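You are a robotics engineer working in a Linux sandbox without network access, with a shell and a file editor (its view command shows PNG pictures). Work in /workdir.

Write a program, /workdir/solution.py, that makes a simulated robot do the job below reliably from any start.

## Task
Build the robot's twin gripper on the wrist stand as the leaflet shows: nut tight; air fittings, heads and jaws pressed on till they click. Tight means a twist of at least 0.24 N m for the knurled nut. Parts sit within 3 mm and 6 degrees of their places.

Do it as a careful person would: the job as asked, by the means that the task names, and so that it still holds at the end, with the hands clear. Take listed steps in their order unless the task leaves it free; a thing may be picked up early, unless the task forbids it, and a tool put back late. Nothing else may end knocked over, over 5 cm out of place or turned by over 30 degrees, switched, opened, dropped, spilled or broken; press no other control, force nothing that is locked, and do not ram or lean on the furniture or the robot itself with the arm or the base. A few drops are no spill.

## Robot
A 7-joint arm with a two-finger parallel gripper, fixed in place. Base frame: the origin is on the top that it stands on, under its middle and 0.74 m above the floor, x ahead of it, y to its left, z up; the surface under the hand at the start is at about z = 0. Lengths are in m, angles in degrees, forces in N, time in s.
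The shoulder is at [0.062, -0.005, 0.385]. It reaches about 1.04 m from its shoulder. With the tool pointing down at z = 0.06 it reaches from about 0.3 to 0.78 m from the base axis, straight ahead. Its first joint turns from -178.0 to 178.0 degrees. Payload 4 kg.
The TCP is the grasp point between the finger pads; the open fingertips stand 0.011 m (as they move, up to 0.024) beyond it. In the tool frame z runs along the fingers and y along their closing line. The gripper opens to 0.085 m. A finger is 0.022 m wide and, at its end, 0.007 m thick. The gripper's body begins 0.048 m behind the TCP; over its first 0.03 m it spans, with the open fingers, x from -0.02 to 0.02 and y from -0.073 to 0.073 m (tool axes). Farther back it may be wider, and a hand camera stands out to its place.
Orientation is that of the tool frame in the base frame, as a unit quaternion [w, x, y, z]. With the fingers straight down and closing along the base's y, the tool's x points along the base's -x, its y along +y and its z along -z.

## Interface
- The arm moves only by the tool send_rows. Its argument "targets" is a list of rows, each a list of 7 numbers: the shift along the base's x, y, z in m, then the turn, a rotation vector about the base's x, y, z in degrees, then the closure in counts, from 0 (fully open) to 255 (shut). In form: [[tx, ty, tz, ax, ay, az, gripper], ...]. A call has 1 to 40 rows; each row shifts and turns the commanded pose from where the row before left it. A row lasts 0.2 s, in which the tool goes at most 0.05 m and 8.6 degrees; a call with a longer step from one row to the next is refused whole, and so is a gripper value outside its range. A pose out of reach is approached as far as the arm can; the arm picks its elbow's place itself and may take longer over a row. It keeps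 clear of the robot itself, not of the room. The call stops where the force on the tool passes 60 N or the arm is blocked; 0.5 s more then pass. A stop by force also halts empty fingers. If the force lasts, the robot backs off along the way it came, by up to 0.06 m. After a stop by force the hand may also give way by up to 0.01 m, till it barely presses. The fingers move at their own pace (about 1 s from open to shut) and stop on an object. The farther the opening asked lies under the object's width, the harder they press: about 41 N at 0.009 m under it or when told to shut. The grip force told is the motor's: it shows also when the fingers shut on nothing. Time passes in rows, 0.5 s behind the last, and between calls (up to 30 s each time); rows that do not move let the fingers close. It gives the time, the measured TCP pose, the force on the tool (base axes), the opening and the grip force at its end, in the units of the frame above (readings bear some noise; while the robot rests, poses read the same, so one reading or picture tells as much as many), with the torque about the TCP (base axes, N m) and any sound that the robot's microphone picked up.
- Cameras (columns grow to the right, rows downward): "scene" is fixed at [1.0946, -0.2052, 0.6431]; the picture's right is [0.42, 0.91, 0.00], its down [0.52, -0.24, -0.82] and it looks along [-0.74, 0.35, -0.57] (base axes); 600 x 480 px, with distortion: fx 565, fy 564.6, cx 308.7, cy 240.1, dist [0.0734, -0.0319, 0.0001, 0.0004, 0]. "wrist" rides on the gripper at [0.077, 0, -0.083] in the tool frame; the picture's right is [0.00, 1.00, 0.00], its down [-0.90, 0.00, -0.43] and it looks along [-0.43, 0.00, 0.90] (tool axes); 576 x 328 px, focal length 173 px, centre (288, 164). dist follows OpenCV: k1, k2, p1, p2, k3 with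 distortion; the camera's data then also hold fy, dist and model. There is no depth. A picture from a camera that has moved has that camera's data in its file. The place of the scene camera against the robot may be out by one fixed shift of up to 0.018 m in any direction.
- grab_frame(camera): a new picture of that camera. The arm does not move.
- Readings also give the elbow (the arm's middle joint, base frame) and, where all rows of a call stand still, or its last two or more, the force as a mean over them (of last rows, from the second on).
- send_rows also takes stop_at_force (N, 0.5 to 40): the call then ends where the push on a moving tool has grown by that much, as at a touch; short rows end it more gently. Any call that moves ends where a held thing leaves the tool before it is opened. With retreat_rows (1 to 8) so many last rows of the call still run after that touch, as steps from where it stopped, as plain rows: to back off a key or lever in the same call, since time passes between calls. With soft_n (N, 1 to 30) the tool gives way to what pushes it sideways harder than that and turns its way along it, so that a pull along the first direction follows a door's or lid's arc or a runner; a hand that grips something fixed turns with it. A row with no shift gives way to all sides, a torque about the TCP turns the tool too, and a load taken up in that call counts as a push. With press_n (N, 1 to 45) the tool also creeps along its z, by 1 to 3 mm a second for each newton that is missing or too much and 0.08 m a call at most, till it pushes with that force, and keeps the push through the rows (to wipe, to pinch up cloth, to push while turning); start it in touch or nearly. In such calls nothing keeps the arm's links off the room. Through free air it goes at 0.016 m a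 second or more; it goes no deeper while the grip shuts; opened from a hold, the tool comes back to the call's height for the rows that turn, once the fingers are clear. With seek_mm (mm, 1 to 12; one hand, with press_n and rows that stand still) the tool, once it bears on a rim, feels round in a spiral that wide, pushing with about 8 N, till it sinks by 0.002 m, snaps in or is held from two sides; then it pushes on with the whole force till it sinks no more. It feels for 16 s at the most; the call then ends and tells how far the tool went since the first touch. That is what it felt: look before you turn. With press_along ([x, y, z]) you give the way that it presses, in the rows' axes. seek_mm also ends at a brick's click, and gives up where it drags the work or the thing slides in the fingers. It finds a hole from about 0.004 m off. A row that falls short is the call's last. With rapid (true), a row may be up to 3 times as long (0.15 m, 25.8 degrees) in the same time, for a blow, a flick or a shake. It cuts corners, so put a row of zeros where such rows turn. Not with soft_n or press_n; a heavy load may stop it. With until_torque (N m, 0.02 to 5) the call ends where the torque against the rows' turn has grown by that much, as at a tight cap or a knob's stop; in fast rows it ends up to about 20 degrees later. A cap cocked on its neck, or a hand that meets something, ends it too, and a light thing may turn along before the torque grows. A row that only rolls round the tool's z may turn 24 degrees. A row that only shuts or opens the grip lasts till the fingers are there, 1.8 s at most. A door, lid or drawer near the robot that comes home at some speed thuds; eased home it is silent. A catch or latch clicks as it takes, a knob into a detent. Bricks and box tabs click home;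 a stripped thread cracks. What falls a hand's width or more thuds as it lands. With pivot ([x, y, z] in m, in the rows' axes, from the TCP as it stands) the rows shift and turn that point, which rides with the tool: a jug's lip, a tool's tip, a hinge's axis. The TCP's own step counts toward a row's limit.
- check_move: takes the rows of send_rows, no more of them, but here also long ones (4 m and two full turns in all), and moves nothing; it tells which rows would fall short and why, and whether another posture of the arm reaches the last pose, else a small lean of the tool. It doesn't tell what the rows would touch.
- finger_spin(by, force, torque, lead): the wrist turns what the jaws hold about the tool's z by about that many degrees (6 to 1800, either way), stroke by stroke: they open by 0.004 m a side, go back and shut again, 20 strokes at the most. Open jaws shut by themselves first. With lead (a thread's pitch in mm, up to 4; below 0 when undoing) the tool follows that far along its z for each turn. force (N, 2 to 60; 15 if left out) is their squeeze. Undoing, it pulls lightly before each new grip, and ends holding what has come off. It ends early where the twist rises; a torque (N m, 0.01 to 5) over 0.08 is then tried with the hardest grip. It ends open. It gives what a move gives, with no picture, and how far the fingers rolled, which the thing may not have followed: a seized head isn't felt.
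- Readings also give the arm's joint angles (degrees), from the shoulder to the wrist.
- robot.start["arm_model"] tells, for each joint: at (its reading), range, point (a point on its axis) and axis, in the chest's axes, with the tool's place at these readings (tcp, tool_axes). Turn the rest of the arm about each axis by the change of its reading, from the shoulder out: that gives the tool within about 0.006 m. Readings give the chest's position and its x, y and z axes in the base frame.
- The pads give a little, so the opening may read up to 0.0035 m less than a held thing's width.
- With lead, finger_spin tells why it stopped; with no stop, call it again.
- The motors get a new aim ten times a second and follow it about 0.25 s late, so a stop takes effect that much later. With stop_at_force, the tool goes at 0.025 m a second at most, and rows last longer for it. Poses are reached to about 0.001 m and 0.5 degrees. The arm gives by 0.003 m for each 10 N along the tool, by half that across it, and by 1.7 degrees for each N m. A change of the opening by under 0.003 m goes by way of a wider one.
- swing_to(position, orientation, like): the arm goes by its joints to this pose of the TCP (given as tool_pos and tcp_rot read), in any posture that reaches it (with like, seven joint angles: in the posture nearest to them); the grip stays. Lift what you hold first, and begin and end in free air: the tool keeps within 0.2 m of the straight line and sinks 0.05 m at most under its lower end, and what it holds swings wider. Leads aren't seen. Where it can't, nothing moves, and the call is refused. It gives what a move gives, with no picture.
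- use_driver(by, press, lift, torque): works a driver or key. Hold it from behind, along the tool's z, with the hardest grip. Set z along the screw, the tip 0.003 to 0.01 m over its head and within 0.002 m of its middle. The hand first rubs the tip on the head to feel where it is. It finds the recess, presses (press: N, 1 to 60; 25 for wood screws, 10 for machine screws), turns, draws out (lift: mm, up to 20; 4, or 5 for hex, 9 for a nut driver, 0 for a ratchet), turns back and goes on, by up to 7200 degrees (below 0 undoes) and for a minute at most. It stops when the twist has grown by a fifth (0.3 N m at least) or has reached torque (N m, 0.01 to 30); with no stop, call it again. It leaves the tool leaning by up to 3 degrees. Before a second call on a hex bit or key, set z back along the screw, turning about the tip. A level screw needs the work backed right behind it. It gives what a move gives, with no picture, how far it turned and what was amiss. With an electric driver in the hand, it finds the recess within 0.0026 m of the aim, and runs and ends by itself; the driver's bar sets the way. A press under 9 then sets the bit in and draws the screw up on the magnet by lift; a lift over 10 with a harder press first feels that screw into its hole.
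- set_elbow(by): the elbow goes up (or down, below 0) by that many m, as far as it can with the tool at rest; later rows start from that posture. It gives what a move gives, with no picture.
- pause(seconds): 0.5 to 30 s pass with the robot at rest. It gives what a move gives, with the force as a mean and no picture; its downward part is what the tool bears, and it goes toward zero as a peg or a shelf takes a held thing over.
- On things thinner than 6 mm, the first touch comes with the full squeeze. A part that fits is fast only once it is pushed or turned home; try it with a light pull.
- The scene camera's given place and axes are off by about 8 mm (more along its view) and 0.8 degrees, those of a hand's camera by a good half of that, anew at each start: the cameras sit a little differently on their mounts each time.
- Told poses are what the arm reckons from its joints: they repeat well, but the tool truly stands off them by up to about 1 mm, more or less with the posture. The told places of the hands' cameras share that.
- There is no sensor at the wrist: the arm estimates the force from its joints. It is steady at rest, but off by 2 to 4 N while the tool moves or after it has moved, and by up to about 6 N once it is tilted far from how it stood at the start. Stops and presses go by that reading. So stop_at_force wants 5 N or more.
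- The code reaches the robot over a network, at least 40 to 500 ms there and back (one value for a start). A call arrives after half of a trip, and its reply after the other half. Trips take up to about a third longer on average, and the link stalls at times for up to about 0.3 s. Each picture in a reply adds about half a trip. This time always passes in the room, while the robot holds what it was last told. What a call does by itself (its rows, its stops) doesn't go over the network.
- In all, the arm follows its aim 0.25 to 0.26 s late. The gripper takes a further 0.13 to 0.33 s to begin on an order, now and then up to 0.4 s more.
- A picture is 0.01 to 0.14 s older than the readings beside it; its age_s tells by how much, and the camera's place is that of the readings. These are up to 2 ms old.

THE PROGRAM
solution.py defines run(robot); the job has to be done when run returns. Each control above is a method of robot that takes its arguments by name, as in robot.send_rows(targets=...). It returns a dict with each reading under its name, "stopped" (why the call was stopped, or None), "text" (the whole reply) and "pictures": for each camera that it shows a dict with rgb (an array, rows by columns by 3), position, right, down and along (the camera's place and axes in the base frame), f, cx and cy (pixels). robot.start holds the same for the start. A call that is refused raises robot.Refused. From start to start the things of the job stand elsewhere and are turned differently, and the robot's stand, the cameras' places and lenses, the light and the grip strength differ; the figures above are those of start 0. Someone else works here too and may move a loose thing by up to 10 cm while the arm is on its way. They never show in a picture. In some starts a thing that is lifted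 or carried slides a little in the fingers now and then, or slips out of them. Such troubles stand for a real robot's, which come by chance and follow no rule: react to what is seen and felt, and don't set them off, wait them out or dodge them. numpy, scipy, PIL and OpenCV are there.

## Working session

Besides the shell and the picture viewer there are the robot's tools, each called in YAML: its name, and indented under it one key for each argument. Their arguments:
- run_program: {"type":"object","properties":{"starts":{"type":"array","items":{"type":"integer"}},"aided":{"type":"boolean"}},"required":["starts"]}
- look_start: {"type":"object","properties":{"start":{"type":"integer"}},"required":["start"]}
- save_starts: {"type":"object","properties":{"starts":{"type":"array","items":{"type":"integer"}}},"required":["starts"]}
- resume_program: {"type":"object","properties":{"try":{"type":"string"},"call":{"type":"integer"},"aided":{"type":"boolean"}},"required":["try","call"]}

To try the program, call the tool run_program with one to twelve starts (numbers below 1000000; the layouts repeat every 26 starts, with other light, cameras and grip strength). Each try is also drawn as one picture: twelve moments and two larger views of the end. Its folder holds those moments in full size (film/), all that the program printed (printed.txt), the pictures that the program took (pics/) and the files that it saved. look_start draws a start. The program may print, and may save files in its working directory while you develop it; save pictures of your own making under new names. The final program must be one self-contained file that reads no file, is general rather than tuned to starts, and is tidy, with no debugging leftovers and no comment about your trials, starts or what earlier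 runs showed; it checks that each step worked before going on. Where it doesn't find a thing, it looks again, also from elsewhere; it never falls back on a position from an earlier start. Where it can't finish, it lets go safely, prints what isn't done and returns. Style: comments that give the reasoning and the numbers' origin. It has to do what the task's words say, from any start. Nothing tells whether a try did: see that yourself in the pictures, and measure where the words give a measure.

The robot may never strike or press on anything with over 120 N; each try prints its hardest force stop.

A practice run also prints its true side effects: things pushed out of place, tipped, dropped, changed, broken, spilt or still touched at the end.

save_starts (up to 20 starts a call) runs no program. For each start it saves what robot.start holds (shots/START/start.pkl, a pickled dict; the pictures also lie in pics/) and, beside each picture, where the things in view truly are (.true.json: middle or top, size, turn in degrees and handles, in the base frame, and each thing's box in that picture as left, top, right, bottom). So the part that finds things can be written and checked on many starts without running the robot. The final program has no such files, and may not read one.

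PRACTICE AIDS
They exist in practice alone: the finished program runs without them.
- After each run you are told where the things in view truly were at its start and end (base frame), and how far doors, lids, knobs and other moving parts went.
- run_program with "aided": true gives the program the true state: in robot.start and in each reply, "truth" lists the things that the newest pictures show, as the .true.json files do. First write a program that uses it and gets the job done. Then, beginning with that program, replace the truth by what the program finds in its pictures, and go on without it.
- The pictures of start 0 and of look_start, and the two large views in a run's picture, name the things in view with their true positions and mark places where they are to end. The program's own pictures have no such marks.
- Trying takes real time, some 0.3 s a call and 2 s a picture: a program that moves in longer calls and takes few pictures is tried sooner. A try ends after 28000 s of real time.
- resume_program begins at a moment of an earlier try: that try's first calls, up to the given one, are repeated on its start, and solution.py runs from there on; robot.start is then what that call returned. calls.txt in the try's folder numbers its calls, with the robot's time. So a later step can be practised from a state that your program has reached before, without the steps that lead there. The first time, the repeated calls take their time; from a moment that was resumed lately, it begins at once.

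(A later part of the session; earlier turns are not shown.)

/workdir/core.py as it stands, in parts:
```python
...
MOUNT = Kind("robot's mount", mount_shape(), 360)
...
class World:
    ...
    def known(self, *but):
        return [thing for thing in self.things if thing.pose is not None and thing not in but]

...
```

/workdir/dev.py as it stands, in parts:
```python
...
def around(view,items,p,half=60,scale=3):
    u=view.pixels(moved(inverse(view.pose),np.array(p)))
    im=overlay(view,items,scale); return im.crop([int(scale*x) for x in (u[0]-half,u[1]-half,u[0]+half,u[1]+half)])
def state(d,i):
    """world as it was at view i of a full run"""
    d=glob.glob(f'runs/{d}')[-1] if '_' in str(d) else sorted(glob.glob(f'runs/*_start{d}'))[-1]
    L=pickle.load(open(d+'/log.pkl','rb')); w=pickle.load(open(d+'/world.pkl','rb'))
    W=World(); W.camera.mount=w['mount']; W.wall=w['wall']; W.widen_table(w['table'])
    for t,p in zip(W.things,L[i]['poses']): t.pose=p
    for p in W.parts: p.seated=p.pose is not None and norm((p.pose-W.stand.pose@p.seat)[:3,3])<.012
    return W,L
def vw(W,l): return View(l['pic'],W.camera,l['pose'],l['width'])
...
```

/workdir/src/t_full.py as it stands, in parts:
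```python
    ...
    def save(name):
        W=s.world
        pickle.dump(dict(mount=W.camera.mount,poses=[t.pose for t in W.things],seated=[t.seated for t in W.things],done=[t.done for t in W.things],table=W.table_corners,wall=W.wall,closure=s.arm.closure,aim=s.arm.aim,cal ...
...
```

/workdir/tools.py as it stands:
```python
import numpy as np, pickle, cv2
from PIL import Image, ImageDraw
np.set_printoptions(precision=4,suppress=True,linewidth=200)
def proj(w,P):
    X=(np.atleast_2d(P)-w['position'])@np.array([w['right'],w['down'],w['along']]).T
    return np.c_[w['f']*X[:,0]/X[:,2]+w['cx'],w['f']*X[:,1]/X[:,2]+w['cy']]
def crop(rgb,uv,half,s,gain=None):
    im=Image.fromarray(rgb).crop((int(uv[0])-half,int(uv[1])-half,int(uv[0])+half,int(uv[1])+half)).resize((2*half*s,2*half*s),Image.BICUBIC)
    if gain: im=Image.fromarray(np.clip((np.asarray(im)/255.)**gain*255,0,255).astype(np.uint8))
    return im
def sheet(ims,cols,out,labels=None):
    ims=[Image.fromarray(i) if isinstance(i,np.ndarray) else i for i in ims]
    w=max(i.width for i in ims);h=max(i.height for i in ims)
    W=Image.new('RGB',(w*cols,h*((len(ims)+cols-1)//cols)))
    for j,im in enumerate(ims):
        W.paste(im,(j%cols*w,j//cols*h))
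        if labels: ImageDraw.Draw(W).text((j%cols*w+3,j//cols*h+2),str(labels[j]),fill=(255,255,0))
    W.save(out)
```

run_program:
  starts: [187,188,189,190,191,192,193,194,195,196]
  aided: true

```text
start 187: the program ran to its end; ended at 1565 s after 778 calls; force stops 0; side effects: none; picture: runs/030_start187/film.png
truly, at the start (base frame, m): thick dowel middle [0.236, 0.177, 0.016], turned -80.0 degrees; thin dowel middle [0.658, 0.207, 0.016], turned -85.0 degrees; carrier bar middle [0.102, 0.264, 0.011], turned -19.0 degrees; thick washer middle [0.764, 0.171, 0.005], turned -72.0 degrees; knurled nut middle [0.506, 0.327, 0.011], turned -71.0 degrees; air fitting middle [0.603, 0.222, 0.019], turned 138.0 degrees; air fitting middle [0.538, 0.266, 0.019], turned 91.0 degrees; blue gripper head middle [0.359, 0.365, 0.028], turned -115.0 degrees; black vee jaw middle [0.419, 0.115, 0.022], turned 140.0 degrees; black vee jaw middle [0.332, 0.126, 0.022], turned 114.0 degrees; orange gripper head middle [0.916, 0.158, 0.028], turned -132.0 degrees; white vee jaw middle [0.496, 0.193, 0.022], turned -97.0 degrees; white vee jaw middle [0.879, 0.253, 0.022], turned -15.0 degrees; leaflet middle [0.374, 0.557, 0.133], turned 2.0 degrees
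truly, at the end (base frame, m): thin dowel middle [0.431, 0.245, 0.063], turned 95.0 degrees; carrier bar middle [0.401, 0.245, 0.071], turned 0.0 degrees; thick washer middle [0.401, 0.245, 0.077], turned -57.0 degrees; knurled nut middle [0.4, 0.245, 0.093], turned 171.0 degrees; air fitting middle [0.514, 0.244, 0.081], turned 148.0 degrees; air fitting middle [0.288, 0.245, 0.081], turned -167.0 degrees; blue gripper head middle [0.332, 0.245, 0.1], turned 0.0 degrees; black vee jaw middle [0.332, 0.217, 0.138], turned 180.0 degrees; black vee jaw middle [0.332, 0.273, 0.138], turned 180.0 degrees; orange gripper head middle [0.47, 0.244, 0.1], turned 0.0 degrees; white vee jaw middle [0.47, 0.216, 0.138], turned -3.0 degrees; white vee jaw middle [0.47, 0.272, 0.138], turned 180.0 degrees; dowel holder middle [0.67, 0.35, 0.008], turned 0.0 degrees; leaflet middle [0.374, 0.557, 0.133], turned 2.0 degrees
Trying again: the thick dowel slipped out of the fingers.
Trying again: the thin dowel slipped out of the fingers.
Trying again: the thin dowel slipped out of the fingers.
Trying again: the knurled nut slipped out of the fingers.
Trying again: the air fitting isn't where it was seen.
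Trying again: the white vee jaw slipped out of the fingers.
Trying again: the white vee jaw slipped out of the fingers.
Trying again: the white vee jaw slipped out of the fingers.
calls 778 t 1565 cpu 177 seated 13 catches 8 unheard 0

start 188: the program ran to its end; ended at 1186 s after 576 calls; force stops 0; side effects: none; picture: runs/030_start188/film.png
truly, at the start (base frame, m): thick dowel middle [0.759, -0.166, 0.016], turned -172.0 degrees; thin dowel middle [0.683, -0.323, 0.016], turned -46.0 degrees; carrier bar middle [0.403, 0.056, 0.011], turned -23.0 degrees; thick washer middle [0.292, -0.153, 0.005], turned -63.0 degrees; knurled nut middle [0.285, -0.009, 0.011], turned 41.0 degrees; air fitting middle [0.718, -0.342, 0.019], turned 33.0 degrees; air fitting middle [0.618, -0.214, 0.019], turned 173.0 degrees; blue gripper head middle [0.592, -0.062, 0.028], turned -42.0 degrees; black vee jaw middle [0.372, 0.269, 0.022], turned -152.0 degrees; black vee jaw middle [0.288, 0.176, 0.022], turned -122.0 degrees; orange gripper head middle [0.651, -0.397, 0.028], turned 102.0 degrees; white vee jaw middle [0.879, -0.238, 0.022], turned -11.0 degrees; white vee jaw middle [0.772, -0.38, 0.022], turned 53.0 degrees; leaflet middle [0.613, 0.154, 0.133], turned -47.0 degrees
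truly, at the end (base frame, m): thin dowel middle [0.478, -0.131, 0.063], turned -7.0 degrees; carrier bar middle [0.456, -0.11, 0.071], turned -45.0 degrees; thick washer middle [0.456, -0.11, 0.077], turned -15.0 degrees; knurled nut middle [0.456, -0.11, 0.093], turned 133.0 degrees; air fitting middle [0.536, -0.19, 0.081], turned -180.0 degrees; air fitting middle [0.377, -0.029, 0.081], turned -165.0 degrees; blue gripper head middle [0.408, -0.061, 0.1], turned -45.0 degrees; black vee jaw middle [0.428, -0.041, 0.138], turned 135.0 degrees; black vee jaw middle [0.388, -0.081, 0.138], turned 135.0 degrees; orange gripper head middle [0.505, -0.159, 0.1], turned 134.0 degrees; white vee jaw middle [0.525, -0.139, 0.138], turned -45.0 degrees; white vee jaw middle [0.485, -0.178, 0.138], turned 135.0 degrees; dowel holder middle [0.721, -0.226, 0.008], turned -45.0 degrees; leaflet middle [0.613, 0.154, 0.133], turned -47.0 degrees
Trying again: the thick washer slipped out of the fingers.
Trying again: the thick washer slipped out of the fingers.
Trying again: the knurled nut slipped out of the fingers.
Trying again: the knurled nut slipped out of the fingers.
Trying again: the air fitting slipped out of the fingers.
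Trying again: the white vee jaw slipped out of the fingers.
calls 573 t 1186 cpu 117 seated 13 catches 8 unheard 0

start 189: the program ran to its end; ended at 2086 s after 756 calls; force stops 0; side effects: none; picture: runs/030_start189/film.png
truly, at the start (base frame, m): thick dowel middle [0.438, 0.315, 0.016], turned -134.0 degrees; thin dowel middle [0.445, 0.12, 0.016], turned 103.0 degrees; carrier bar middle [-0.091, 0.318, 0.011], turned -74.0 degrees; thick washer middle [0.391, 0.097, 0.005], turned -72.0 degrees; knurled nut middle [0.379, 0.407, 0.011], turned -120.0 degrees; air fitting middle [0.712, 0.135, 0.019], turned 30.0 degrees; air fitting middle [0.533, 0.418, 0.019], turned 157.0 degrees; blue gripper head middle [0.159, 0.359, 0.028], turned 172.0 degrees; black vee jaw middle [0.103, 0.478, 0.022], turned -135.0 degrees; black vee jaw middle [0.054, 0.294, 0.022], turned 8.0 degrees; orange gripper head middle [0.488, 0.241, 0.028], turned 62.0 degrees; white vee jaw middle [0.634, 0.212, 0.022], turned 144.0 degrees; white vee jaw middle [0.488, 0.145, 0.022], turned -120.0 degrees; leaflet middle [0.354, 0.552, 0.133], turned 1.0 degrees
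truly, at the end (base frame, m): thick dowel middle [0.319, 0.245, 0.063], turned -160.0 degrees; thin dowel middle [0.381, 0.245, 0.063], turned 118.0 degrees; carrier bar middle [0.351, 0.245, 0.071], turned 0.0 degrees; thick washer middle [0.351, 0.245, 0.077], turned -44.0 degrees; knurled nut middle [0.35, 0.245, 0.093], turned -142.0 degrees; air fitting middle [0.464, 0.244, 0.081], turned 30.0 degrees; air fitting middle [0.238, 0.246, 0.081], turned 164.0 degrees; blue gripper head middle [0.282, 0.245, 0.1], turned -180.0 degrees; black vee jaw middle [0.282, 0.273, 0.138], turned -180.0 degrees; black vee jaw middle [0.282, 0.217, 0.138], turned -1.0 degrees; orange gripper head middle [0.42, 0.244, 0.1], turned 180.0 degrees; white vee jaw middle [0.42, 0.272, 0.138], turned -180.0 degrees; white vee jaw middle [0.42, 0.216, 0.138], turned 0.0 degrees; dowel holder middle [0.62, 0.35, 0.008], turned 0.0 degrees; leaflet middle [0.354, 0.552, 0.133], turned 1.0 degrees
Trying again: the carrier bar slipped out of the fingers.
Trying again: the carrier bar was hemmed in.
Trying again: the blue gripper head was hemmed in.
Trying again: the carrier bar was hemmed in.
Trying again: the carrier bar was hemmed in.
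Trying again: the air fitting slipped out of the fingers.
Trying again: the black vee jaw slipped out of the fingers.
calls 755 t 2086 cpu 691 seated 13 catches 8 unheard 0

start 190: the program ran to its end; ended at 1336 s after 570 calls; force stops 0; side effects: none; picture: runs/030_start190/film.png
truly, at the start (base frame, m): thick dowel middle [0.318, 0.167, 0.016], turned 159.0 degrees; thin dowel middle [0.517, 0.295, 0.016], turned 3.0 degrees; carrier bar middle [0.122, 0.357, 0.011], turned -3.0 degrees; thick washer middle [0.468, 0.157, 0.005], turned -127.0 degrees; knurled nut middle [0.069, 0.448, 0.011], turned 61.0 degrees; air fitting middle [0.51, 0.214, 0.019], turned 44.0 degrees; air fitting middle [0.834, 0.393, 0.019], turned -48.0 degrees; blue gripper head middle [0.356, 0.375, 0.028], turned 176.0 degrees; black vee jaw middle [0.254, 0.242, 0.022], turned -160.0 degrees; black vee jaw middle [0.143, 0.274, 0.022], turned -6.0 degrees; orange gripper head middle [0.499, 0.38, 0.028], turned 64.0 degrees; white vee jaw middle [0.592, 0.246, 0.022], turned 27.0 degrees; white vee jaw middle [0.763, 0.218, 0.022], turned 6.0 degrees
truly, at the end (base frame, m): thin dowel middle [0.431, 0.245, 0.063], turned 7.0 degrees; carrier bar middle [0.4, 0.245, 0.071], turned 0.0 degrees; thick washer middle [0.401, 0.245, 0.077], turned -105.0 degrees; knurled nut middle [0.4, 0.245, 0.093], turned -11.0 degrees; air fitting middle [0.287, 0.246, 0.081], turned 73.0 degrees; air fitting middle [0.513, 0.245, 0.081], turned -51.0 degrees; blue gripper head middle [0.331, 0.246, 0.1], turned 180.0 degrees; black vee jaw middle [0.331, 0.218, 0.138], turned 180.0 degrees; black vee jaw middle [0.332, 0.274, 0.138], turned 0.0 degrees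; orange gripper head middle [0.469, 0.245, 0.1], turned -1.0 degrees; white vee jaw middle [0.469, 0.217, 0.138], turned 179.0 degrees; white vee jaw middle [0.47, 0.273, 0.138], turned 0.0 degrees; dowel holder middle [0.67, 0.35, 0.008], turned 0.0 degrees; leaflet middle [0.427, 0.561, 0.133], turned -2.0 degrees
Trying again: the carrier bar slipped out of the fingers.
Trying again: the carrier bar was hemmed in.
Trying again: the carrier bar was hemmed in.
Trying again: the carrier bar was hemmed in.
Trying again: the blue gripper head slipped out of the fingers.
Trying again: the blue gripper head slipped out of the fingers.
Trying again: the white vee jaw slipped out of the fingers.
Trying again: the white vee jaw isn't where it was seen.
calls 570 t 1336 cpu 222 seated 13 catches 8 unheard 0

start 191: the program ran to its end; ended at 1134 s after 509 calls; force stops 0; side effects: none; picture: runs/030_start191/film.png
truly, at the start (base frame, m): thick dowel middle [0.359, 0.297, 0.016], turned -45.0 degrees; thin dowel middle [0.195, 0.337, 0.016], turned 22.0 degrees; carrier bar middle [0.719, 0.697, 0.011], turned 39.0 degrees; thick washer middle [0.32, 0.597, 0.005], turned -71.0 degrees; knurled nut middle [0.238, 0.619, 0.011], turned -92.0 degrees; air fitting middle [0.209, 0.567, 0.019], turned 64.0 degrees; air fitting middle [0.322, 0.236, 0.019], turned 127.0 degrees; blue gripper head middle [0.434, 0.548, 0.028], turned 59.0 degrees; black vee jaw middle [0.453, 0.428, 0.022], turned 155.0 degrees; black vee jaw middle [0.455, 0.723, 0.022], turned 12.0 degrees; orange gripper head middle [0.108, 0.555, 0.028], turned 139.0 degrees; white vee jaw middle [0.217, 0.078, 0.022], turned 63.0 degrees; white vee jaw middle [0.025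, 0.269, 0.022], turned -8.0 degrees; leaflet middle [0.479, 0.189, 0.133], turned -134.0 degrees
truly, at the end (base frame, m): thick dowel middle [0.337, 0.485, 0.063], turned 144.0 degrees; thin dowel middle [0.293, 0.442, 0.063], turned 15.0 degrees; carrier bar middle [0.315, 0.464, 0.071], turned -135.0 degrees; thick washer middle [0.315, 0.464, 0.077], turned -98.0 degrees; knurled nut middle [0.315, 0.463, 0.093], turned -122.0 degrees; air fitting middle [0.394, 0.544, 0.081], turned 46.0 degrees; air fitting middle [0.235, 0.383, 0.081], turned 148.0 degrees; blue gripper head middle [0.363, 0.513, 0.1], turned 46.0 degrees; black vee jaw middle [0.343, 0.532, 0.138], turned -135.0 degrees; black vee jaw middle [0.383, 0.493, 0.138], turned 46.0 degrees; orange gripper head middle [0.266, 0.415, 0.1], turned -135.0 degrees; white vee jaw middle [0.286, 0.395, 0.138], turned 46.0 degrees; white vee jaw middle [0.246, 0.434, 0.138], turned 45.0 degrees; leaflet middle [0.479, 0.189, 0.133], turned -134.0 degrees; dowel holder middle [0.198, 0.198, 0.008], turned -135.0 degrees
Trying again: the thick dowel slipped out of the fingers.
Trying again: the carrier bar slipped out of the fingers.
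Trying again: the thick washer slipped out of the fingers.
Trying again: the black vee jaw slipped out of the fingers.
calls 509 t 1134 cpu 132 seated 13 catches 8 unheard 0

start 192: the program ran to its end; ended at 1175 s after 408 calls; force stops 0; side effects: none; picture: runs/030_start192/film.png
truly, at the start (base frame, m): thick dowel middle [0.692, 0.173, 0.016], turned -107.0 degrees; thin dowel middle [0.528, 0.118, 0.016], turned 61.0 degrees; carrier bar middle [0.865, 0.087, 0.011], turned -180.0 degrees; thick washer middle [0.308, 0.31, 0.005], turned 170.0 degrees; knurled nut middle [0.638, 0.394, 0.011], turned -147.0 degrees; air fitting middle [0.219, 0.036, 0.019], turned 38.0 degrees; air fitting middle [0.395, 0.317, 0.019], turned 83.0 degrees; blue gripper head middle [0.438, 0.089, 0.028], turned -155.0 degrees; black vee jaw middle [0.783, 0.267, 0.022], turned 147.0 degrees; black vee jaw middle [0.675, 0.245, 0.022], turned 41.0 degrees; orange gripper head middle [0.647, 0.087, 0.028], turned -155.0 degrees; white vee jaw middle [0.115, 0.371, 0.022], turned -24.0 degrees; white vee jaw middle [0.421, 0.256, 0.022], turned -72.0 degrees
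truly, at the end (base frame, m): thick dowel middle [0.581, 0.205, 0.063], turned -93.0 degrees; thin dowel middle [0.519, 0.205, 0.063], turned 63.0 degrees; carrier bar middle [0.551, 0.205, 0.071], turned -180.0 degrees; thick washer middle [0.551, 0.205, 0.077], turned 147.0 degrees; knurled nut middle [0.55, 0.205, 0.093], turned -171.0 degrees; air fitting middle [0.438, 0.205, 0.081], turned 71.0 degrees; air fitting middle [0.664, 0.205, 0.081], turned 65.0 degrees; blue gripper head middle [0.607, 0.141, 0.068], turned -171.0 degrees; black vee jaw middle [0.783, 0.267, 0.022], turned 147.0 degrees; black vee jaw middle [0.675, 0.245, 0.022], turned 41.0 degrees; orange gripper head middle [0.653, 0.078, 0.028], turned -155.0 degrees; white vee jaw middle [0.115, 0.371, 0.022], turned -24.0 degrees; white vee jaw middle [0.421, 0.256, 0.022], turned -72.0 degrees; leaflet middle [0.482, -0.082, 0.133], turned -179.0 degrees
Trying again: the air fitting slipped out of the fingers.
Trying again: the blue gripper head slipped out of the fingers.
FAIL Stuck('the blue gripper head is nowhere to be seen')
calls 408 t 1175 cpu 318 seated 7 catches 2 unheard 0

start 193: the program ran to its end; ended at 1769 s after 682 calls; force stops 0; side effects: none; picture: runs/030_start193/film.png
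truly, at the start (base frame, m): thick dowel middle [0.737, 0.236, 0.016], turned 25.0 degrees; thin dowel middle [0.464, 0.305, 0.016], turned 90.0 degrees; carrier bar middle [0.23, 0.319, 0.011], turned -167.0 degrees; thick washer middle [0.675, 0.143, 0.005], turned 133.0 degrees; knurled nut middle [0.15, 0.164, 0.011], turned 95.0 degrees; air fitting middle [0.422, 0.329, 0.019], turned 156.0 degrees; air fitting middle [0.612, 0.07, 0.019], turned -82.0 degrees; blue gripper head middle [0.516, 0.142, 0.028], turned -80.0 degrees; black vee jaw middle [0.207, 0.108, 0.022], turned 119.0 degrees; black vee jaw middle [0.014, 0.354, 0.022], turned 104.0 degrees; orange gripper head middle [0.333, 0.075, 0.028], turned 8.0 degrees; white vee jaw middle [0.764, 0.349, 0.022], turned 162.0 degrees; white vee jaw middle [0.459, 0.252, 0.022], turned -30.0 degrees; leaflet middle [0.448, 0.486, 0.133], turned -1.0 degrees; dowel holder middle [0.62, 0.3, 0.008], turned 0.0 degrees
truly, at the end (base frame, m): thin dowel middle [0.381, 0.195, 0.063], turned 79.0 degrees; carrier bar middle [0.35, 0.195, 0.071], turned -1.0 degrees; knurled nut middle [0.35, 0.195, 0.093], turned 18.0 degrees; air fitting middle [0.237, 0.197, 0.081], turned -167.0 degrees; air fitting middle [0.463, 0.193, 0.081], turned -61.0 degrees; blue gripper head middle [0.444, 0.002, 0.035], turned -175.0 degrees; black vee jaw middle [0.484, -0.006, 0.009], turned 33.0 degrees; black vee jaw middle [0.014, 0.354, 0.022], turned 104.0 degrees; orange gripper head middle [0.331, 0.074, 0.028], turned 7.0 degrees; white vee jaw middle [0.764, 0.349, 0.022], turned 162.0 degrees; white vee jaw middle [0.458, 0.254, 0.022], turned -29.0 degrees; dowel holder middle [0.62, 0.3, 0.008], turned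 0.0 degrees
Trying again: the thick dowel slipped out of the fingers.
Trying again: the thick dowel slipped out of the fingers.
Trying again: the thin dowel slipped out of the fingers.
Trying again: the black vee jaw slipped out of the fingers.
Trying again: the grasp on the black vee jaw failed.
Trying again: the thick washer slipped out of the fingers.
Trying again: the knurled nut slipped out of the fingers.
Trying again: the blue gripper head slipped out of the fingers.
FAIL Stuck('the blue gripper head is nowhere to be seen')
calls 679 t 1768 cpu 348 seated 7 catches 2 unheard 0

start 194: the program ran to its end; ended at 1170 s after 523 calls; force stops 0; side effects: none; picture: runs/030_start194/film.png
truly, at the start (base frame, m): thick dowel middle [0.464, 0.162, 0.016], turned -99.0 degrees; thin dowel middle [0.558, 0.131, 0.016], turned 11.0 degrees; carrier bar middle [0.245, 0.191, 0.011], turned -178.0 degrees; thick washer middle [0.548, -0.19, 0.005], turned -65.0 degrees; knurled nut middle [0.539, 0.189, 0.011], turned 101.0 degrees; air fitting middle [0.961, 0.071, 0.019], turned -73.0 degrees; air fitting middle [0.847, 0.053, 0.019], turned 105.0 degrees; blue gripper head middle [0.474, -0.099, 0.028], turned -161.0 degrees; black vee jaw middle [0.306, -0.003, 0.022], turned 116.0 degrees; black vee jaw middle [0.355, 0.031, 0.022], turned 49.0 degrees; orange gripper head middle [0.93, -0.137, 0.028], turned 89.0 degrees; white vee jaw middle [0.616, 0.101, 0.022], turned 179.0 degrees; white vee jaw middle [0.614, 0.051, 0.022], turned 65.0 degrees
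truly, at the end (base frame, m): thick dowel middle [0.469, 0.045, 0.063], turned -106.0 degrees; thin dowel middle [0.531, 0.045, 0.063], turned 3.0 degrees; carrier bar middle [0.5, 0.045, 0.071], turned 0.0 degrees; thick washer middle [0.501, 0.045, 0.077], turned -37.0 degrees; knurled nut middle [0.5, 0.045, 0.093], turned 74.0 degrees; air fitting middle [0.613, 0.045, 0.081], turned -76.0 degrees; air fitting middle [0.387, 0.045, 0.081], turned 173.0 degrees; blue gripper head middle [0.431, 0.045, 0.1], turned -180.0 degrees; black vee jaw middle [0.431, 0.073, 0.138], turned 179.0 degrees; black vee jaw middle [0.432, 0.017, 0.138], turned 0.0 degrees; orange gripper head middle [0.569, 0.045, 0.1], turned -180.0 degrees; white vee jaw middle [0.569, 0.073, 0.138], turned -180.0 degrees; white vee jaw middle [0.57, 0.017, 0.138], turned 0.0 degrees; dowel holder middle [0.77, 0.15, 0.008], turned 0.0 degrees; leaflet middle [0.491, 0.373, 0.133], turned -7.0 degrees
Trying again: the carrier bar slipped out of the fingers.
Trying again: the thick washer slipped out of the fingers.
Trying again: the air fitting slipped out of the fingers.
Trying again: the orange gripper head slipped out of the fingers.
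Trying again: the white vee jaw slipped out of the fingers.
calls 523 t 1170 cpu 150 seated 13 catches 8 unheard 0

start 195: the program ran to its end; ended at 901 s after 391 calls; force stops 0; side effects: none; picture: runs/030_start195/film.png
truly, at the start (base frame, m): thick dowel middle [0.764, 0.425, 0.016], turned 141.0 degrees; thin dowel middle [0.476, 0.285, 0.016], turned 12.0 degrees; carrier bar middle [0.04, 0.377, 0.011], turned -77.0 degrees; thick washer middle [0.468, 0.129, 0.005], turned -7.0 degrees; knurled nut middle [0.306, 0.354, 0.011], turned 165.0 degrees; air fitting middle [0.603, 0.213, 0.019], turned -56.0 degrees; air fitting middle [0.65, 0.439, 0.019], turned -3.0 degrees; blue gripper head middle [0.366, 0.071, 0.028], turned -179.0 degrees; black vee jaw middle [0.133, 0.19, 0.022], turned 31.0 degrees; black vee jaw middle [0.165, 0.392, 0.022], turned 140.0 degrees; orange gripper head middle [0.455, 0.371, 0.028], turned 82.0 degrees; white vee jaw middle [0.749, 0.136, 0.022], turned -136.0 degrees; white vee jaw middle [0.527, 0.034, 0.022], turned -49.0 degrees; leaflet middle [0.359, 0.542, 0.133], turned 2.0 degrees
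truly, at the end (base frame, m): thick dowel middle [0.319, 0.245, 0.063], turned -135.0 degrees; thin dowel middle [0.381, 0.245, 0.063], turned 29.0 degrees; carrier bar middle [0.154, 0.368, 0.011], turned -49.0 degrees; thick washer middle [0.468, 0.129, 0.005], turned -7.0 degrees; knurled nut middle [0.306, 0.354, 0.011], turned 165.0 degrees; air fitting middle [0.603, 0.213, 0.019], turned -56.0 degrees; air fitting middle [0.65, 0.439, 0.019], turned -3.0 degrees; blue gripper head middle [0.366, 0.071, 0.028], turned -179.0 degrees; black vee jaw middle [0.64, -0.039, 0.022], turned 171.0 degrees; black vee jaw middle [0.171, 0.399, 0.022], turned 136.0 degrees; orange gripper head middle [0.455, 0.371, 0.028], turned 82.0 degrees; white vee jaw middle [0.749, 0.136, 0.022], turned -136.0 degrees; white vee jaw middle [0.527, 0.034, 0.022], turned -49.0 degrees; leaflet middle [0.359, 0.542, 0.133], turned 2.0 degrees
Trying again: the thick dowel slipped out of the fingers.
Trying again: the black vee jaw slipped out of the fingers.
Trying again: the carrier bar slipped out of the fingers.
FAIL Stuck('the carrier bar is nowhere to be seen')
calls 388 t 901 cpu 327 seated 2 catches 0 unheard 0

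start 196: the program ran to its end; ended at 911 s after 415 calls; force stops 0; side effects: none; picture: runs/030_start196/film.png
truly, at the start (base frame, m): thick dowel middle [0.448, 0.398, 0.016], turned -167.0 degrees; thin dowel middle [0.163, 0.241, 0.016], turned 93.0 degrees; carrier bar middle [0.658, 0.445, 0.011], turned -133.0 degrees; thick washer middle [0.4, 0.127, 0.005], turned 76.0 degrees; knurled nut middle [0.253, 0.237, 0.011], turned -56.0 degrees; air fitting middle [0.257, 0.306, 0.019], turned 144.0 degrees; air fitting middle [0.124, 0.442, 0.019], turned 143.0 degrees; blue gripper head middle [0.467, 0.224, 0.028], turned -143.0 degrees; black vee jaw middle [0.527, 0.487, 0.022], turned -98.0 degrees; black vee jaw middle [0.655, 0.529, 0.022], turned -78.0 degrees; orange gripper head middle [0.163, 0.125, 0.028], turned 57.0 degrees; white vee jaw middle [0.23, 0.446, 0.022], turned -88.0 degrees; white vee jaw middle [0.314, -0.085, 0.022], turned -166.0 degrees; leaflet middle [0.645, 0.157, 0.133], turned -134.0 degrees
truly, at the end (base frame, m): thick dowel middle [0.408, 0.344, 0.063], turned -170.0 degrees; thin dowel middle [0.364, 0.3, 0.063], turned 100.0 degrees; carrier bar middle [0.386, 0.322, 0.071], turned -135.0 degrees; thick washer middle [0.386, 0.322, 0.077], turned 93.0 degrees; knurled nut middle [0.385, 0.322, 0.093], turned -73.0 degrees; air fitting middle [0.466, 0.402, 0.081], turned 129.0 degrees; air fitting middle [0.306, 0.242, 0.081], turned 104.0 degrees; blue gripper head middle [0.435, 0.371, 0.1], turned -135.0 degrees; black vee jaw middle [0.415, 0.391, 0.138], turned -136.0 degrees; black vee jaw middle [0.454, 0.351, 0.138], turned -136.0 degrees; orange gripper head middle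 [0.337, 0.273, 0.1], turned 45.0 degrees; white vee jaw middle [0.318, 0.293, 0.138], turned -135.0 degrees; white vee jaw middle [0.357, 0.253, 0.138], turned 45.0 degrees; dowel holder middle [0.269, 0.057, 0.008], turned -135.0 degrees; leaflet middle [0.645, 0.157, 0.133], turned -134.0 degrees
Trying again: the carrier bar slipped out of the fingers.
Trying again: the white vee jaw slipped out of the fingers.
Trying again: the white vee jaw slipped out of the fingers.
calls 415 t 911 cpu 109 seated 13 catches 8 unheard 0
```

```bash
cd /workdir; export OMP_NUM_THREADS=1; python summ.py 030 | cut -c1-900; grep -h " text \|cal fail" runs/030*/log.txt | cut -c1-200; grep -h "closed" runs/030*/log.txt | awk '{print $NF}' | sort -n | sed -n '1p;$p'
```

```text
030_start187 | [31 50s] DROP ; [88 178s] DROP thick dowel; rec v22 #0 [369, 244, 47] up1.0 TILT e[-0.3, -0.8, 0.2]; [123 235s] pressed thick dowel -0.5; rec v29 #0 [441, 333, 6] up0.0  e[-0.1, -1.7, 0.0]; rec v38 #0 [532, 52, 6] up0.0  e[-0.3, -1.2, 0.0]; held v48 carrier bar  [12.6, 0.0, 6.5] 0.32/0.42 e[-1.7, -0.9, 11.0]; [305 554s] DROP knurled nut; rec v59 #0 [542, 276, 22] up-1.0  e[-0.3, -1.2, 0.1]; held v62 knurled nut SLID [-1.1, 0.0, 1.1] 0.52/0.67 e[-0.8, 0.4, -3.3]; [356 647s] DROP knurled nut; held v73 air fitting SLID [0.7, 0.0, -1.8] 0.4/0.64 e[-7.4, -2.3, 4.6]; [418 933s] air fitting isn't where it was seen.; rec v77 #0 [538, 56, 8] up0.0  e[-1.1, -0.9, 0.2]; [453 992s] hard air fitting; held v91 blue head SLID [-1.4, 0.0, 4.6] 0.45/0.69 e[0.3, -1.5, -0.5]; held v92 blue head SLID [-1.6, 0.0, 4.1] 0.44/0.68 e[-0.6, -1.1, -0.1]; held v96 orange head SLID [-4.1, 0.0, 3.7] 0.
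030_start188 | [105 208s] DROP thick washer; rec v25 #0 [375, -135, 15] up0.0  e[0.2, 0.5, -0.4]; [134 257s] DROP thick washer; rec v31 #0 [288, -68, 0] up1.0  e[0.0, -0.2, 0.1]; [176 326s] DROP knurled nut; rec v45 #0 None; rec v48 #1 [138, -34, 18] up0.0  e[-0.5, 0.1, -0.5]; [262 474s] DROP knurled nut; rec v57 #0 [332, -259, 0] up1.0  e[0.5, 0.3, 0.1]; [336 785s] DROP air fitting; rec v72 #0 [590, -241, 8] up0.0  e[-0.6, -1.1, 0.2]; [499 1065s] pressed black jaw 0.1; [510 1083s] DROP white jaw; rec v101 #0 [736, -364, 0] up1.0  e[0.0, -1.2, 0.0]; [569 1180s] pressed white jaw 0.3
030_start189 | [89 203s] DROP carrier bar; rec v28 #0 None; rec v31 #1 [187, 357, 52] up-0.88 TILT e[-1.5, 4.6, -8.2]; [149 379s] carrier bar was hemmed in.; rec v39 #0 None; rec v46 #1 None; rec v49 #2 [192, 346, 52] up-0.01 TILT e[0.7, 8.7, 0.2]; [236 627s] blue gripper head was hemmed in.; rec v53 #0 [154, 357, 0] up1.0  e[0.1, 0.4, -0.5]; [268 718s] carrier bar was hemmed in.; rec v61 #0 None; rec v68 #1 None; rec v75 #2 None; rec v82 #3 None; rec v85 #4 [250, 347, 41] up-0.92 TILT e[-0.9, 3.4, -8.5]; [409 1187s] carrier bar was hemmed in.; rec v93 #0 None; rec v96 #1 [212, 351, 34] up0.89 TILT e[-0.1, -0.5, 0.5]; [539 1676s] DROP air fitting; rec v116 #0 [237, 245, 64] up1.0 TILT e[-0.4, 0.3, 0.2]; [560 1722s] pressed air fitting -0.6; [643 1873s] DROP black jaw; rec v139 #0 [126, 475, 0] up1.0  e[0.2, 0.6, 0.0]; [706 2001s] pressed black jaw -0.0; [751 2079s] pressed white jaw 0.4
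030_start190 | [94 204s] DROP carrier bar; rec v24 #0 [255, 329, 21] up-1.0  e[-0.0, 0.4, -5.5]; [124 284s] carrier bar was hemmed in.; [136 305s] hard black jaw; [138 307s] carrier bar was hemmed in.; [147 335s] carrier bar was hemmed in.; rec v34 #0 [327, 391, 0] up1.0  e[0.2, -0.4, -0.4]; [269 767s] POP air fitting; [275 777s] pressed air fitting -0.6; [285 795s] DROP blue head; rec v61 #0 [449, 169, 0] up1.0  e[0.1, -0.1, -0.5]; [317 863s] DROP blue head; rec v71 #0 None; rec v75 #1 [410, 354, 0] up1.0  e[-0.1, 0.4, -0.5]; [449 1119s] pressed black jaw 0.1; [460 1138s] DROP white jaw; rec v97 #0 [516, 258, 9] up0.0  e[-0.8, -0.9, 0.0]; [485 1187s] white vee jaw isn't where it was seen.; [566 1330s] pressed white jaw 0.3
030_start191 | [49 90s] DROP ; [94 213s] DROP thick dowel; rec v25 #0 [362, 332, 8] up0.0  e[-0.8, 0.5, 0.0]; [176 361s] DROP carrier bar; rec v42 #0 [684, 674, 0] up1.0  e[-0.6, -1.1, -0.4]; held v45 carrier bar SLID [-6.1, 0.0, 6.9] 0.23/0.82 e[0.0, 0.2, -0.7]; [263 526s] DROP thick washer; rec v55 #0 [319, 570, 0] up1.0  e[-0.6, -0.5, 0.1]; held v75 blue head  [-0.3, 0.0, 0.2] 0.65/0.64 e[-2.3, 1.5, -0.5]; seat v75 blue head [-0.3, -2.0, 0.1, 0.4] 0.7; [422 976s] DROP black jaw; rec v90 #0 [568, 455, 0] up1.0  e[-0.5, 0.1, 0.0]; [465 1061s] pressed black jaw 0.2; [505 1127s] pressed white jaw 0.3
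030_start192 | rec v28 #0 None; rec v31 #1 [528, 119, 0] up1.0  e[-0.4, 0.7, 0.0]; grasped v33 thin dowel sh0.31 e[-0.3, 0.3, 0.0]; [193 709s] pressed knurled nut -0.1; [228 766s] DROP air fitting; rec v58 #0 [438, 204, 64] up1.0 TILT e[-0.6, -0.4, 0.4]; [254 815s] pressed air fitting -0.2; [275 846s] DROP blue head; [285 862s] POP blue head; rec v70 #0 None; rec v77 #1 None; rec v84 #2 None; rec v91 #3 None; rec v98 #4 None; [408 1175s] FAIL Traceback (most recent call last):
030_start193 | [38 66s] DROP ; [100 213s] DROP thick dowel; rec v21 #0 [488, 385, 8] up0.0  e[-0.4, 0.2, 0.0]; [135 278s] DROP thick dowel; rec v27 #0 [635, 187, 8] up0.0  e[0.5, 1.0, 0.0]; [227 469s] DROP thin dowel; rec v40 #0 [352, 214, 66] up-0.0 TILT e[-0.3, 0.8, -0.2]; [317 669s] DROP black jaw; rec v56 #0 [282, 109, 9] up0.0  e[]; [343 729s] grasp on the black vee jaw failed.; rec v61 #0 [243, 182, 9] up0.0  e[]; [380 805s] DROP black jaw; [418 885s] DROP thick washer; rec v74 #0 [538, 195, 0] up1.0  e[-0.6, 0.2, 0.1]; grasped v80 knurled nut sh0.19 e[0.2, -0.1, 0.1]; [473 1001s] DROP knurled nut; rec v84 #0 [251, 198, 72] up1.0 TILT e[-0.0, -0.2, -0.3]; [561 1375s] DROP blue head; rec v107 #0 None; rec v114 #1 None; rec v121 #2 None; rec v128 #3 None; rec v135 #4 None; [679 1768s] FAIL Traceback (most recent call last):
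030_start194 | [34 57s] DROP ; [152 316s] DROP carrier bar; rec v35 #0 [410, 113, 0] up1.0  e[-0.2, -0.2, -0.4]; [203 434s] DROP thick washer; rec v45 #0 [548, -168, 0] up1.0  e[-0.5, -0.3, 0.1]; held v61 air fitting SLID [-0.5, 0.0, -1.0] 0.7/0.87 e[-0.4, 0.2, 0.7]; [305 795s] DROP air fitting; rec v65 #0 [614, 46, 63] up1.0 TILT e[-0.1, 0.1, -0.1]; [320 824s] pressed air fitting -0.4; [357 883s] DROP orange head; rec v76 #0 [773, -102, 0] up1.0  e[-0.2, -0.5, -0.5]; [446 1030s] pressed black jaw 0.1; [458 1049s] DROP white jaw; rec v94 #0 [614, -39, 0] up1.0  e[-0.2, 0.2, 0.0]; [519 1164s] pressed white jaw 0.3
030_start195 | [38 58s] DROP ; [109 216s] DROP thick dowel; rec v24 #0 [475, 309, 8] up-0.0  e[0.3, 0.0, 0.4]; grasped v26 thick dowel sh0.64 e[0.5, 2.3, 0.3]; held v27 thick dowel  [0.0, 0.0, 2.0] 0.62/0.6 e[1.4, 1.5, 1.0]; [200 372s] DROP black jaw; rec v41 #0 [480, 199, 8] up0.0 TILT e[-0.4, 0.6, -0.5]; [270 508s] DROP carrier bar; rec v54 #0 None; rec v61 #1 None; rec v68 #2 None; rec v75 #3 None; rec v82 #4 None; [388 901s] FAIL Traceback (most recent call last):
030_start196 | [70 148s] DROP carrier bar; rec v21 #0 [522, 398, 6] up0.97 TILT e[-1.0, 0.5, -0.1]; [181 542s] POP air fitting; [187 550s] pressed air fitting -0.4; held v49 orange head  [0.2, 0.0, -0.2] 0.67/0.67 e[-1.8, 1.2, -0.4]; [274 681s] pressed black jaw 0.7; [286 698s] DROP white jaw; rec v64 #0 [257, 412, 0] up1.0  e[-0.4, 0.8, 0.0]; [337 776s] DROP white jaw; rec v74 #0 [252, -39, 9] up0.0  e[-1.4, 0.7, 0.0]; [411 904s] pressed white jaw 0.3
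thick dowel          grasp share min 0.50 med 0.76 err 0.7 | held min 0.59 err 0.6 | seat 0.70 | height min 0.63 med 0.79
thin dowel           grasp share min 0.31 med 0.68 err 0.7 | held min 0.45 err 0.6 | seat 0.70 | height min 0.67 med 0.80
carrier bar          grasp share min 0.67 med 0.76 err 0.5 | held min 0.23 err 0.8 | seat 0.70 | height min 0.72 med 0.84
thick washer         grasp share min 0.57 med 0.73 err 0.6 | held min 0.74 err 0.6 | seat 0.70 | height min 0.74 med 0.80
knurled nut          grasp share min 0.19 med 0.80 err 0.8 | held min 0.52 err 0.7 | seat 0.70 | height min 0.84 med 0.89
air fitting          grasp share min 0.46 med 0.68 err 0.7 | held min 0.40 err 0.6 | seat 0.70 | height min 0.67 med 0.81
blue gripper head    grasp share min 0.63 med 0.67 err 0.8 | held min 0.44 err 1.2 | seat 0.70 | height min 0.71 med 0.83
orange gripper head  grasp share min 0.51 med 0.69 err 0.4 | held min 0.53 err 0.9 | seat 0.70 | height min 0.72 med 0.80
black vee jaw        grasp share min 0.53 med 0.74 err 0.9 | held min 0.58 err 1.0 | seat 0.70 | height min 0.78 med 0.88
white vee jaw        grasp share min 0.66 med 0.85 err 0.9 | held min 0.54 err 0.8 | seat 0.70 | height min 0.85 med 0.96
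[31 50s] FORCED cal fail
[386 878s] text  -0.0, 0.3848] | chest axes: [[1.0, 0.0, 0.0], [0.0, 1.0, 0.0], [0.0, 0.0, 1.0]] | fingers rolled: 45.0 | strokes: 1
[306 736s] text .0001, 0.3847] | chest axes: [[1.0, 0.0, 0.0], [0.0, 1.0, 0.0], [0.0, 0.0, 1.0]] | fingers rolled: 45.0 | strokes: 2
[521 1644s] text , 0.0, 0.3849] | chest axes: [[1.0, 0.0, 0.0], [0.0, 1.0, 0.0], [0.0, 0.0, 1.0]] | fingers rolled: 45.0 | strokes: 1
[227 693s] text , [0.0, 0.0, 1.0]] | fingers rolled: 1.0 | strokes: 2 | stopped: the twist at the wrist rose to the torque asked for
[49 90s] FORCED cal fail
[314 803s] text , [0.0, 0.0, 1.0]] | fingers rolled: 1.0 | strokes: 2 | stopped: the twist at the wrist rose to the torque asked for
[184 692s] text .0001, 0.3846] | chest axes: [[1.0, 0.0, 0.0], [0.0, 1.0, 0.0], [0.0, 0.0, 1.0]] | fingers rolled: 45.0 | strokes: 1
[38 66s] FORCED cal fail
[512 1287s] text , 0.0, 0.3848] | chest axes: [[1.0, 0.0, 0.0], [0.0, 1.0, 0.0], [0.0, 0.0, 1.0]] | fingers rolled: 44.0 | strokes: 2
[34 57s] FORCED cal fail
[260 720s] text .0001, 0.3848] | chest axes: [[1.0, 0.0, 0.0], [0.0, 1.0, 0.0], [0.0, 0.0, 1.0]] | fingers rolled: 45.0 | strokes: 2
[38 58s] FORCED cal fail
[146 488s] text , [0.0, 0.0, 1.0]] | fingers rolled: 1.0 | strokes: 2 | stopped: the twist at the wrist rose to the torque asked for
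13.8
43.5
```

```bash
cd /workdir; export OMP_NUM_THREADS=1; cat > t25.py <<'E'
from dev import *
import re,sys
def lastdrop(name):
    log=open(f'runs/{name}/log.txt').read()
    return int(re.findall(r'\[(\d+) \d+s\] PRINT Trying again: the .* slipped',log)[-1])
if __name__=='__main__':
  im=Image.new('RGB',(1600,1200))
  for r,(name,kn) in enumerate((('030_start192','blue gripper head'),('030_start193','blue gripper head'),('030_start195','carrier bar'))):
    c=lastdrop(name); W,L=state(name,-1); i0=next(i for i,l in enumerate(L) if l['call']>c)
    print(name,c,i0,len(L))
    for k in range(4):
        W,L=state(name,i0+k); l=L[i0+k]; t=[t for t in l['truth'] if t['name']==kn]; print(t)
        if t: im.paste(around(vw(W,l),[(x.kind.shape,x.pose) for x in W.known() if x.kind is not MOUNT],t[0]['centre'],half=100,scale=2),(k*400,r*400))
  im.save('v/a.png')
E
python t25.py
```

```text
030_start192 276 63 99
[{'name': 'blue gripper head', 'centre': [0.62, 0.205, 0.1], 'size': [0.042, 0.084, 0.055], 'yaw': 180.0, 'tilt': 0, 'foot_top_z': [0.072, 0.127]}]
[{'name': 'blue gripper head', 'centre': [0.62, 0.205, 0.1], 'size': [0.042, 0.084, 0.055], 'yaw': 180.0, 'tilt': 0, 'foot_top_z': [0.072, 0.127]}]
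[{'name': 'blue gripper head', 'centre': [0.62, 0.186, 0.102], 'size': [0.042, 0.084, 0.055], 'yaw': 178.0, 'tilt': 19, 'foot_top_z': [0.062, 0.142]}]
[{'name': 'blue gripper head', 'centre': [0.606, 0.148, 0.072], 'size': [0.042, 0.084, 0.055], 'yaw': -175.0, 'tilt': 54, 'foot_top_z': [0.02, 0.125]}]
030_start193 562 100 136
[{'name': 'blue gripper head', 'centre': [0.444, 0.002, 0.035], 'size': [0.042, 0.084, 0.055], 'yaw': -175.0, 'tilt': 36, 'foot_top_z': [0.0, 0.069]}]
[{'name': 'blue gripper head', 'centre': [0.444, 0.002, 0.035], 'size': [0.042, 0.084, 0.055], 'yaw': -175.0, 'tilt': 36, 'foot_top_z': [0.0, 0.069]}]
[{'name': 'blue gripper head', 'centre': [0.444, 0.002, 0.035], 'size': [0.042, 0.084, 0.055], 'yaw': -175.0, 'tilt': 36, 'foot_top_z': [0.0, 0.069]}]
[{'name': 'blue gripper head', 'centre': [0.444, 0.002, 0.035], 'size': [0.042, 0.084, 0.055], 'yaw': -175.0, 'tilt': 36, 'foot_top_z': [0.0, 0.069]}]
030_start195 271 47 83
[{'name': 'carrier bar', 'centre': [0.154, 0.368, 0.011], 'size': [0.254, 0.044, 0.021], 'yaw': -49.0, 'tilt': 0, 'foot_top_z': [0.0, 0.021]}]
[{'name': 'carrier bar', 'centre': [0.154, 0.368, 0.011], 'size': [0.254, 0.044, 0.021], 'yaw': -49.0, 'tilt': 0, 'foot_top_z': [0.0, 0.021]}]
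[{'name': 'carrier bar', 'centre': [0.154, 0.368, 0.011], 'size': [0.254, 0.044, 0.021], 'yaw': -49.0, 'tilt': 0, 'foot_top_z': [0.0, 0.021]}]
[{'name': 'carrier bar', 'centre': [0.154, 0.368, 0.011], 'size': [0.254, 0.044, 0.021], 'yaw': -49.0, 'tilt': 0, 'foot_top_z': [0.0, 0.021]}]
```

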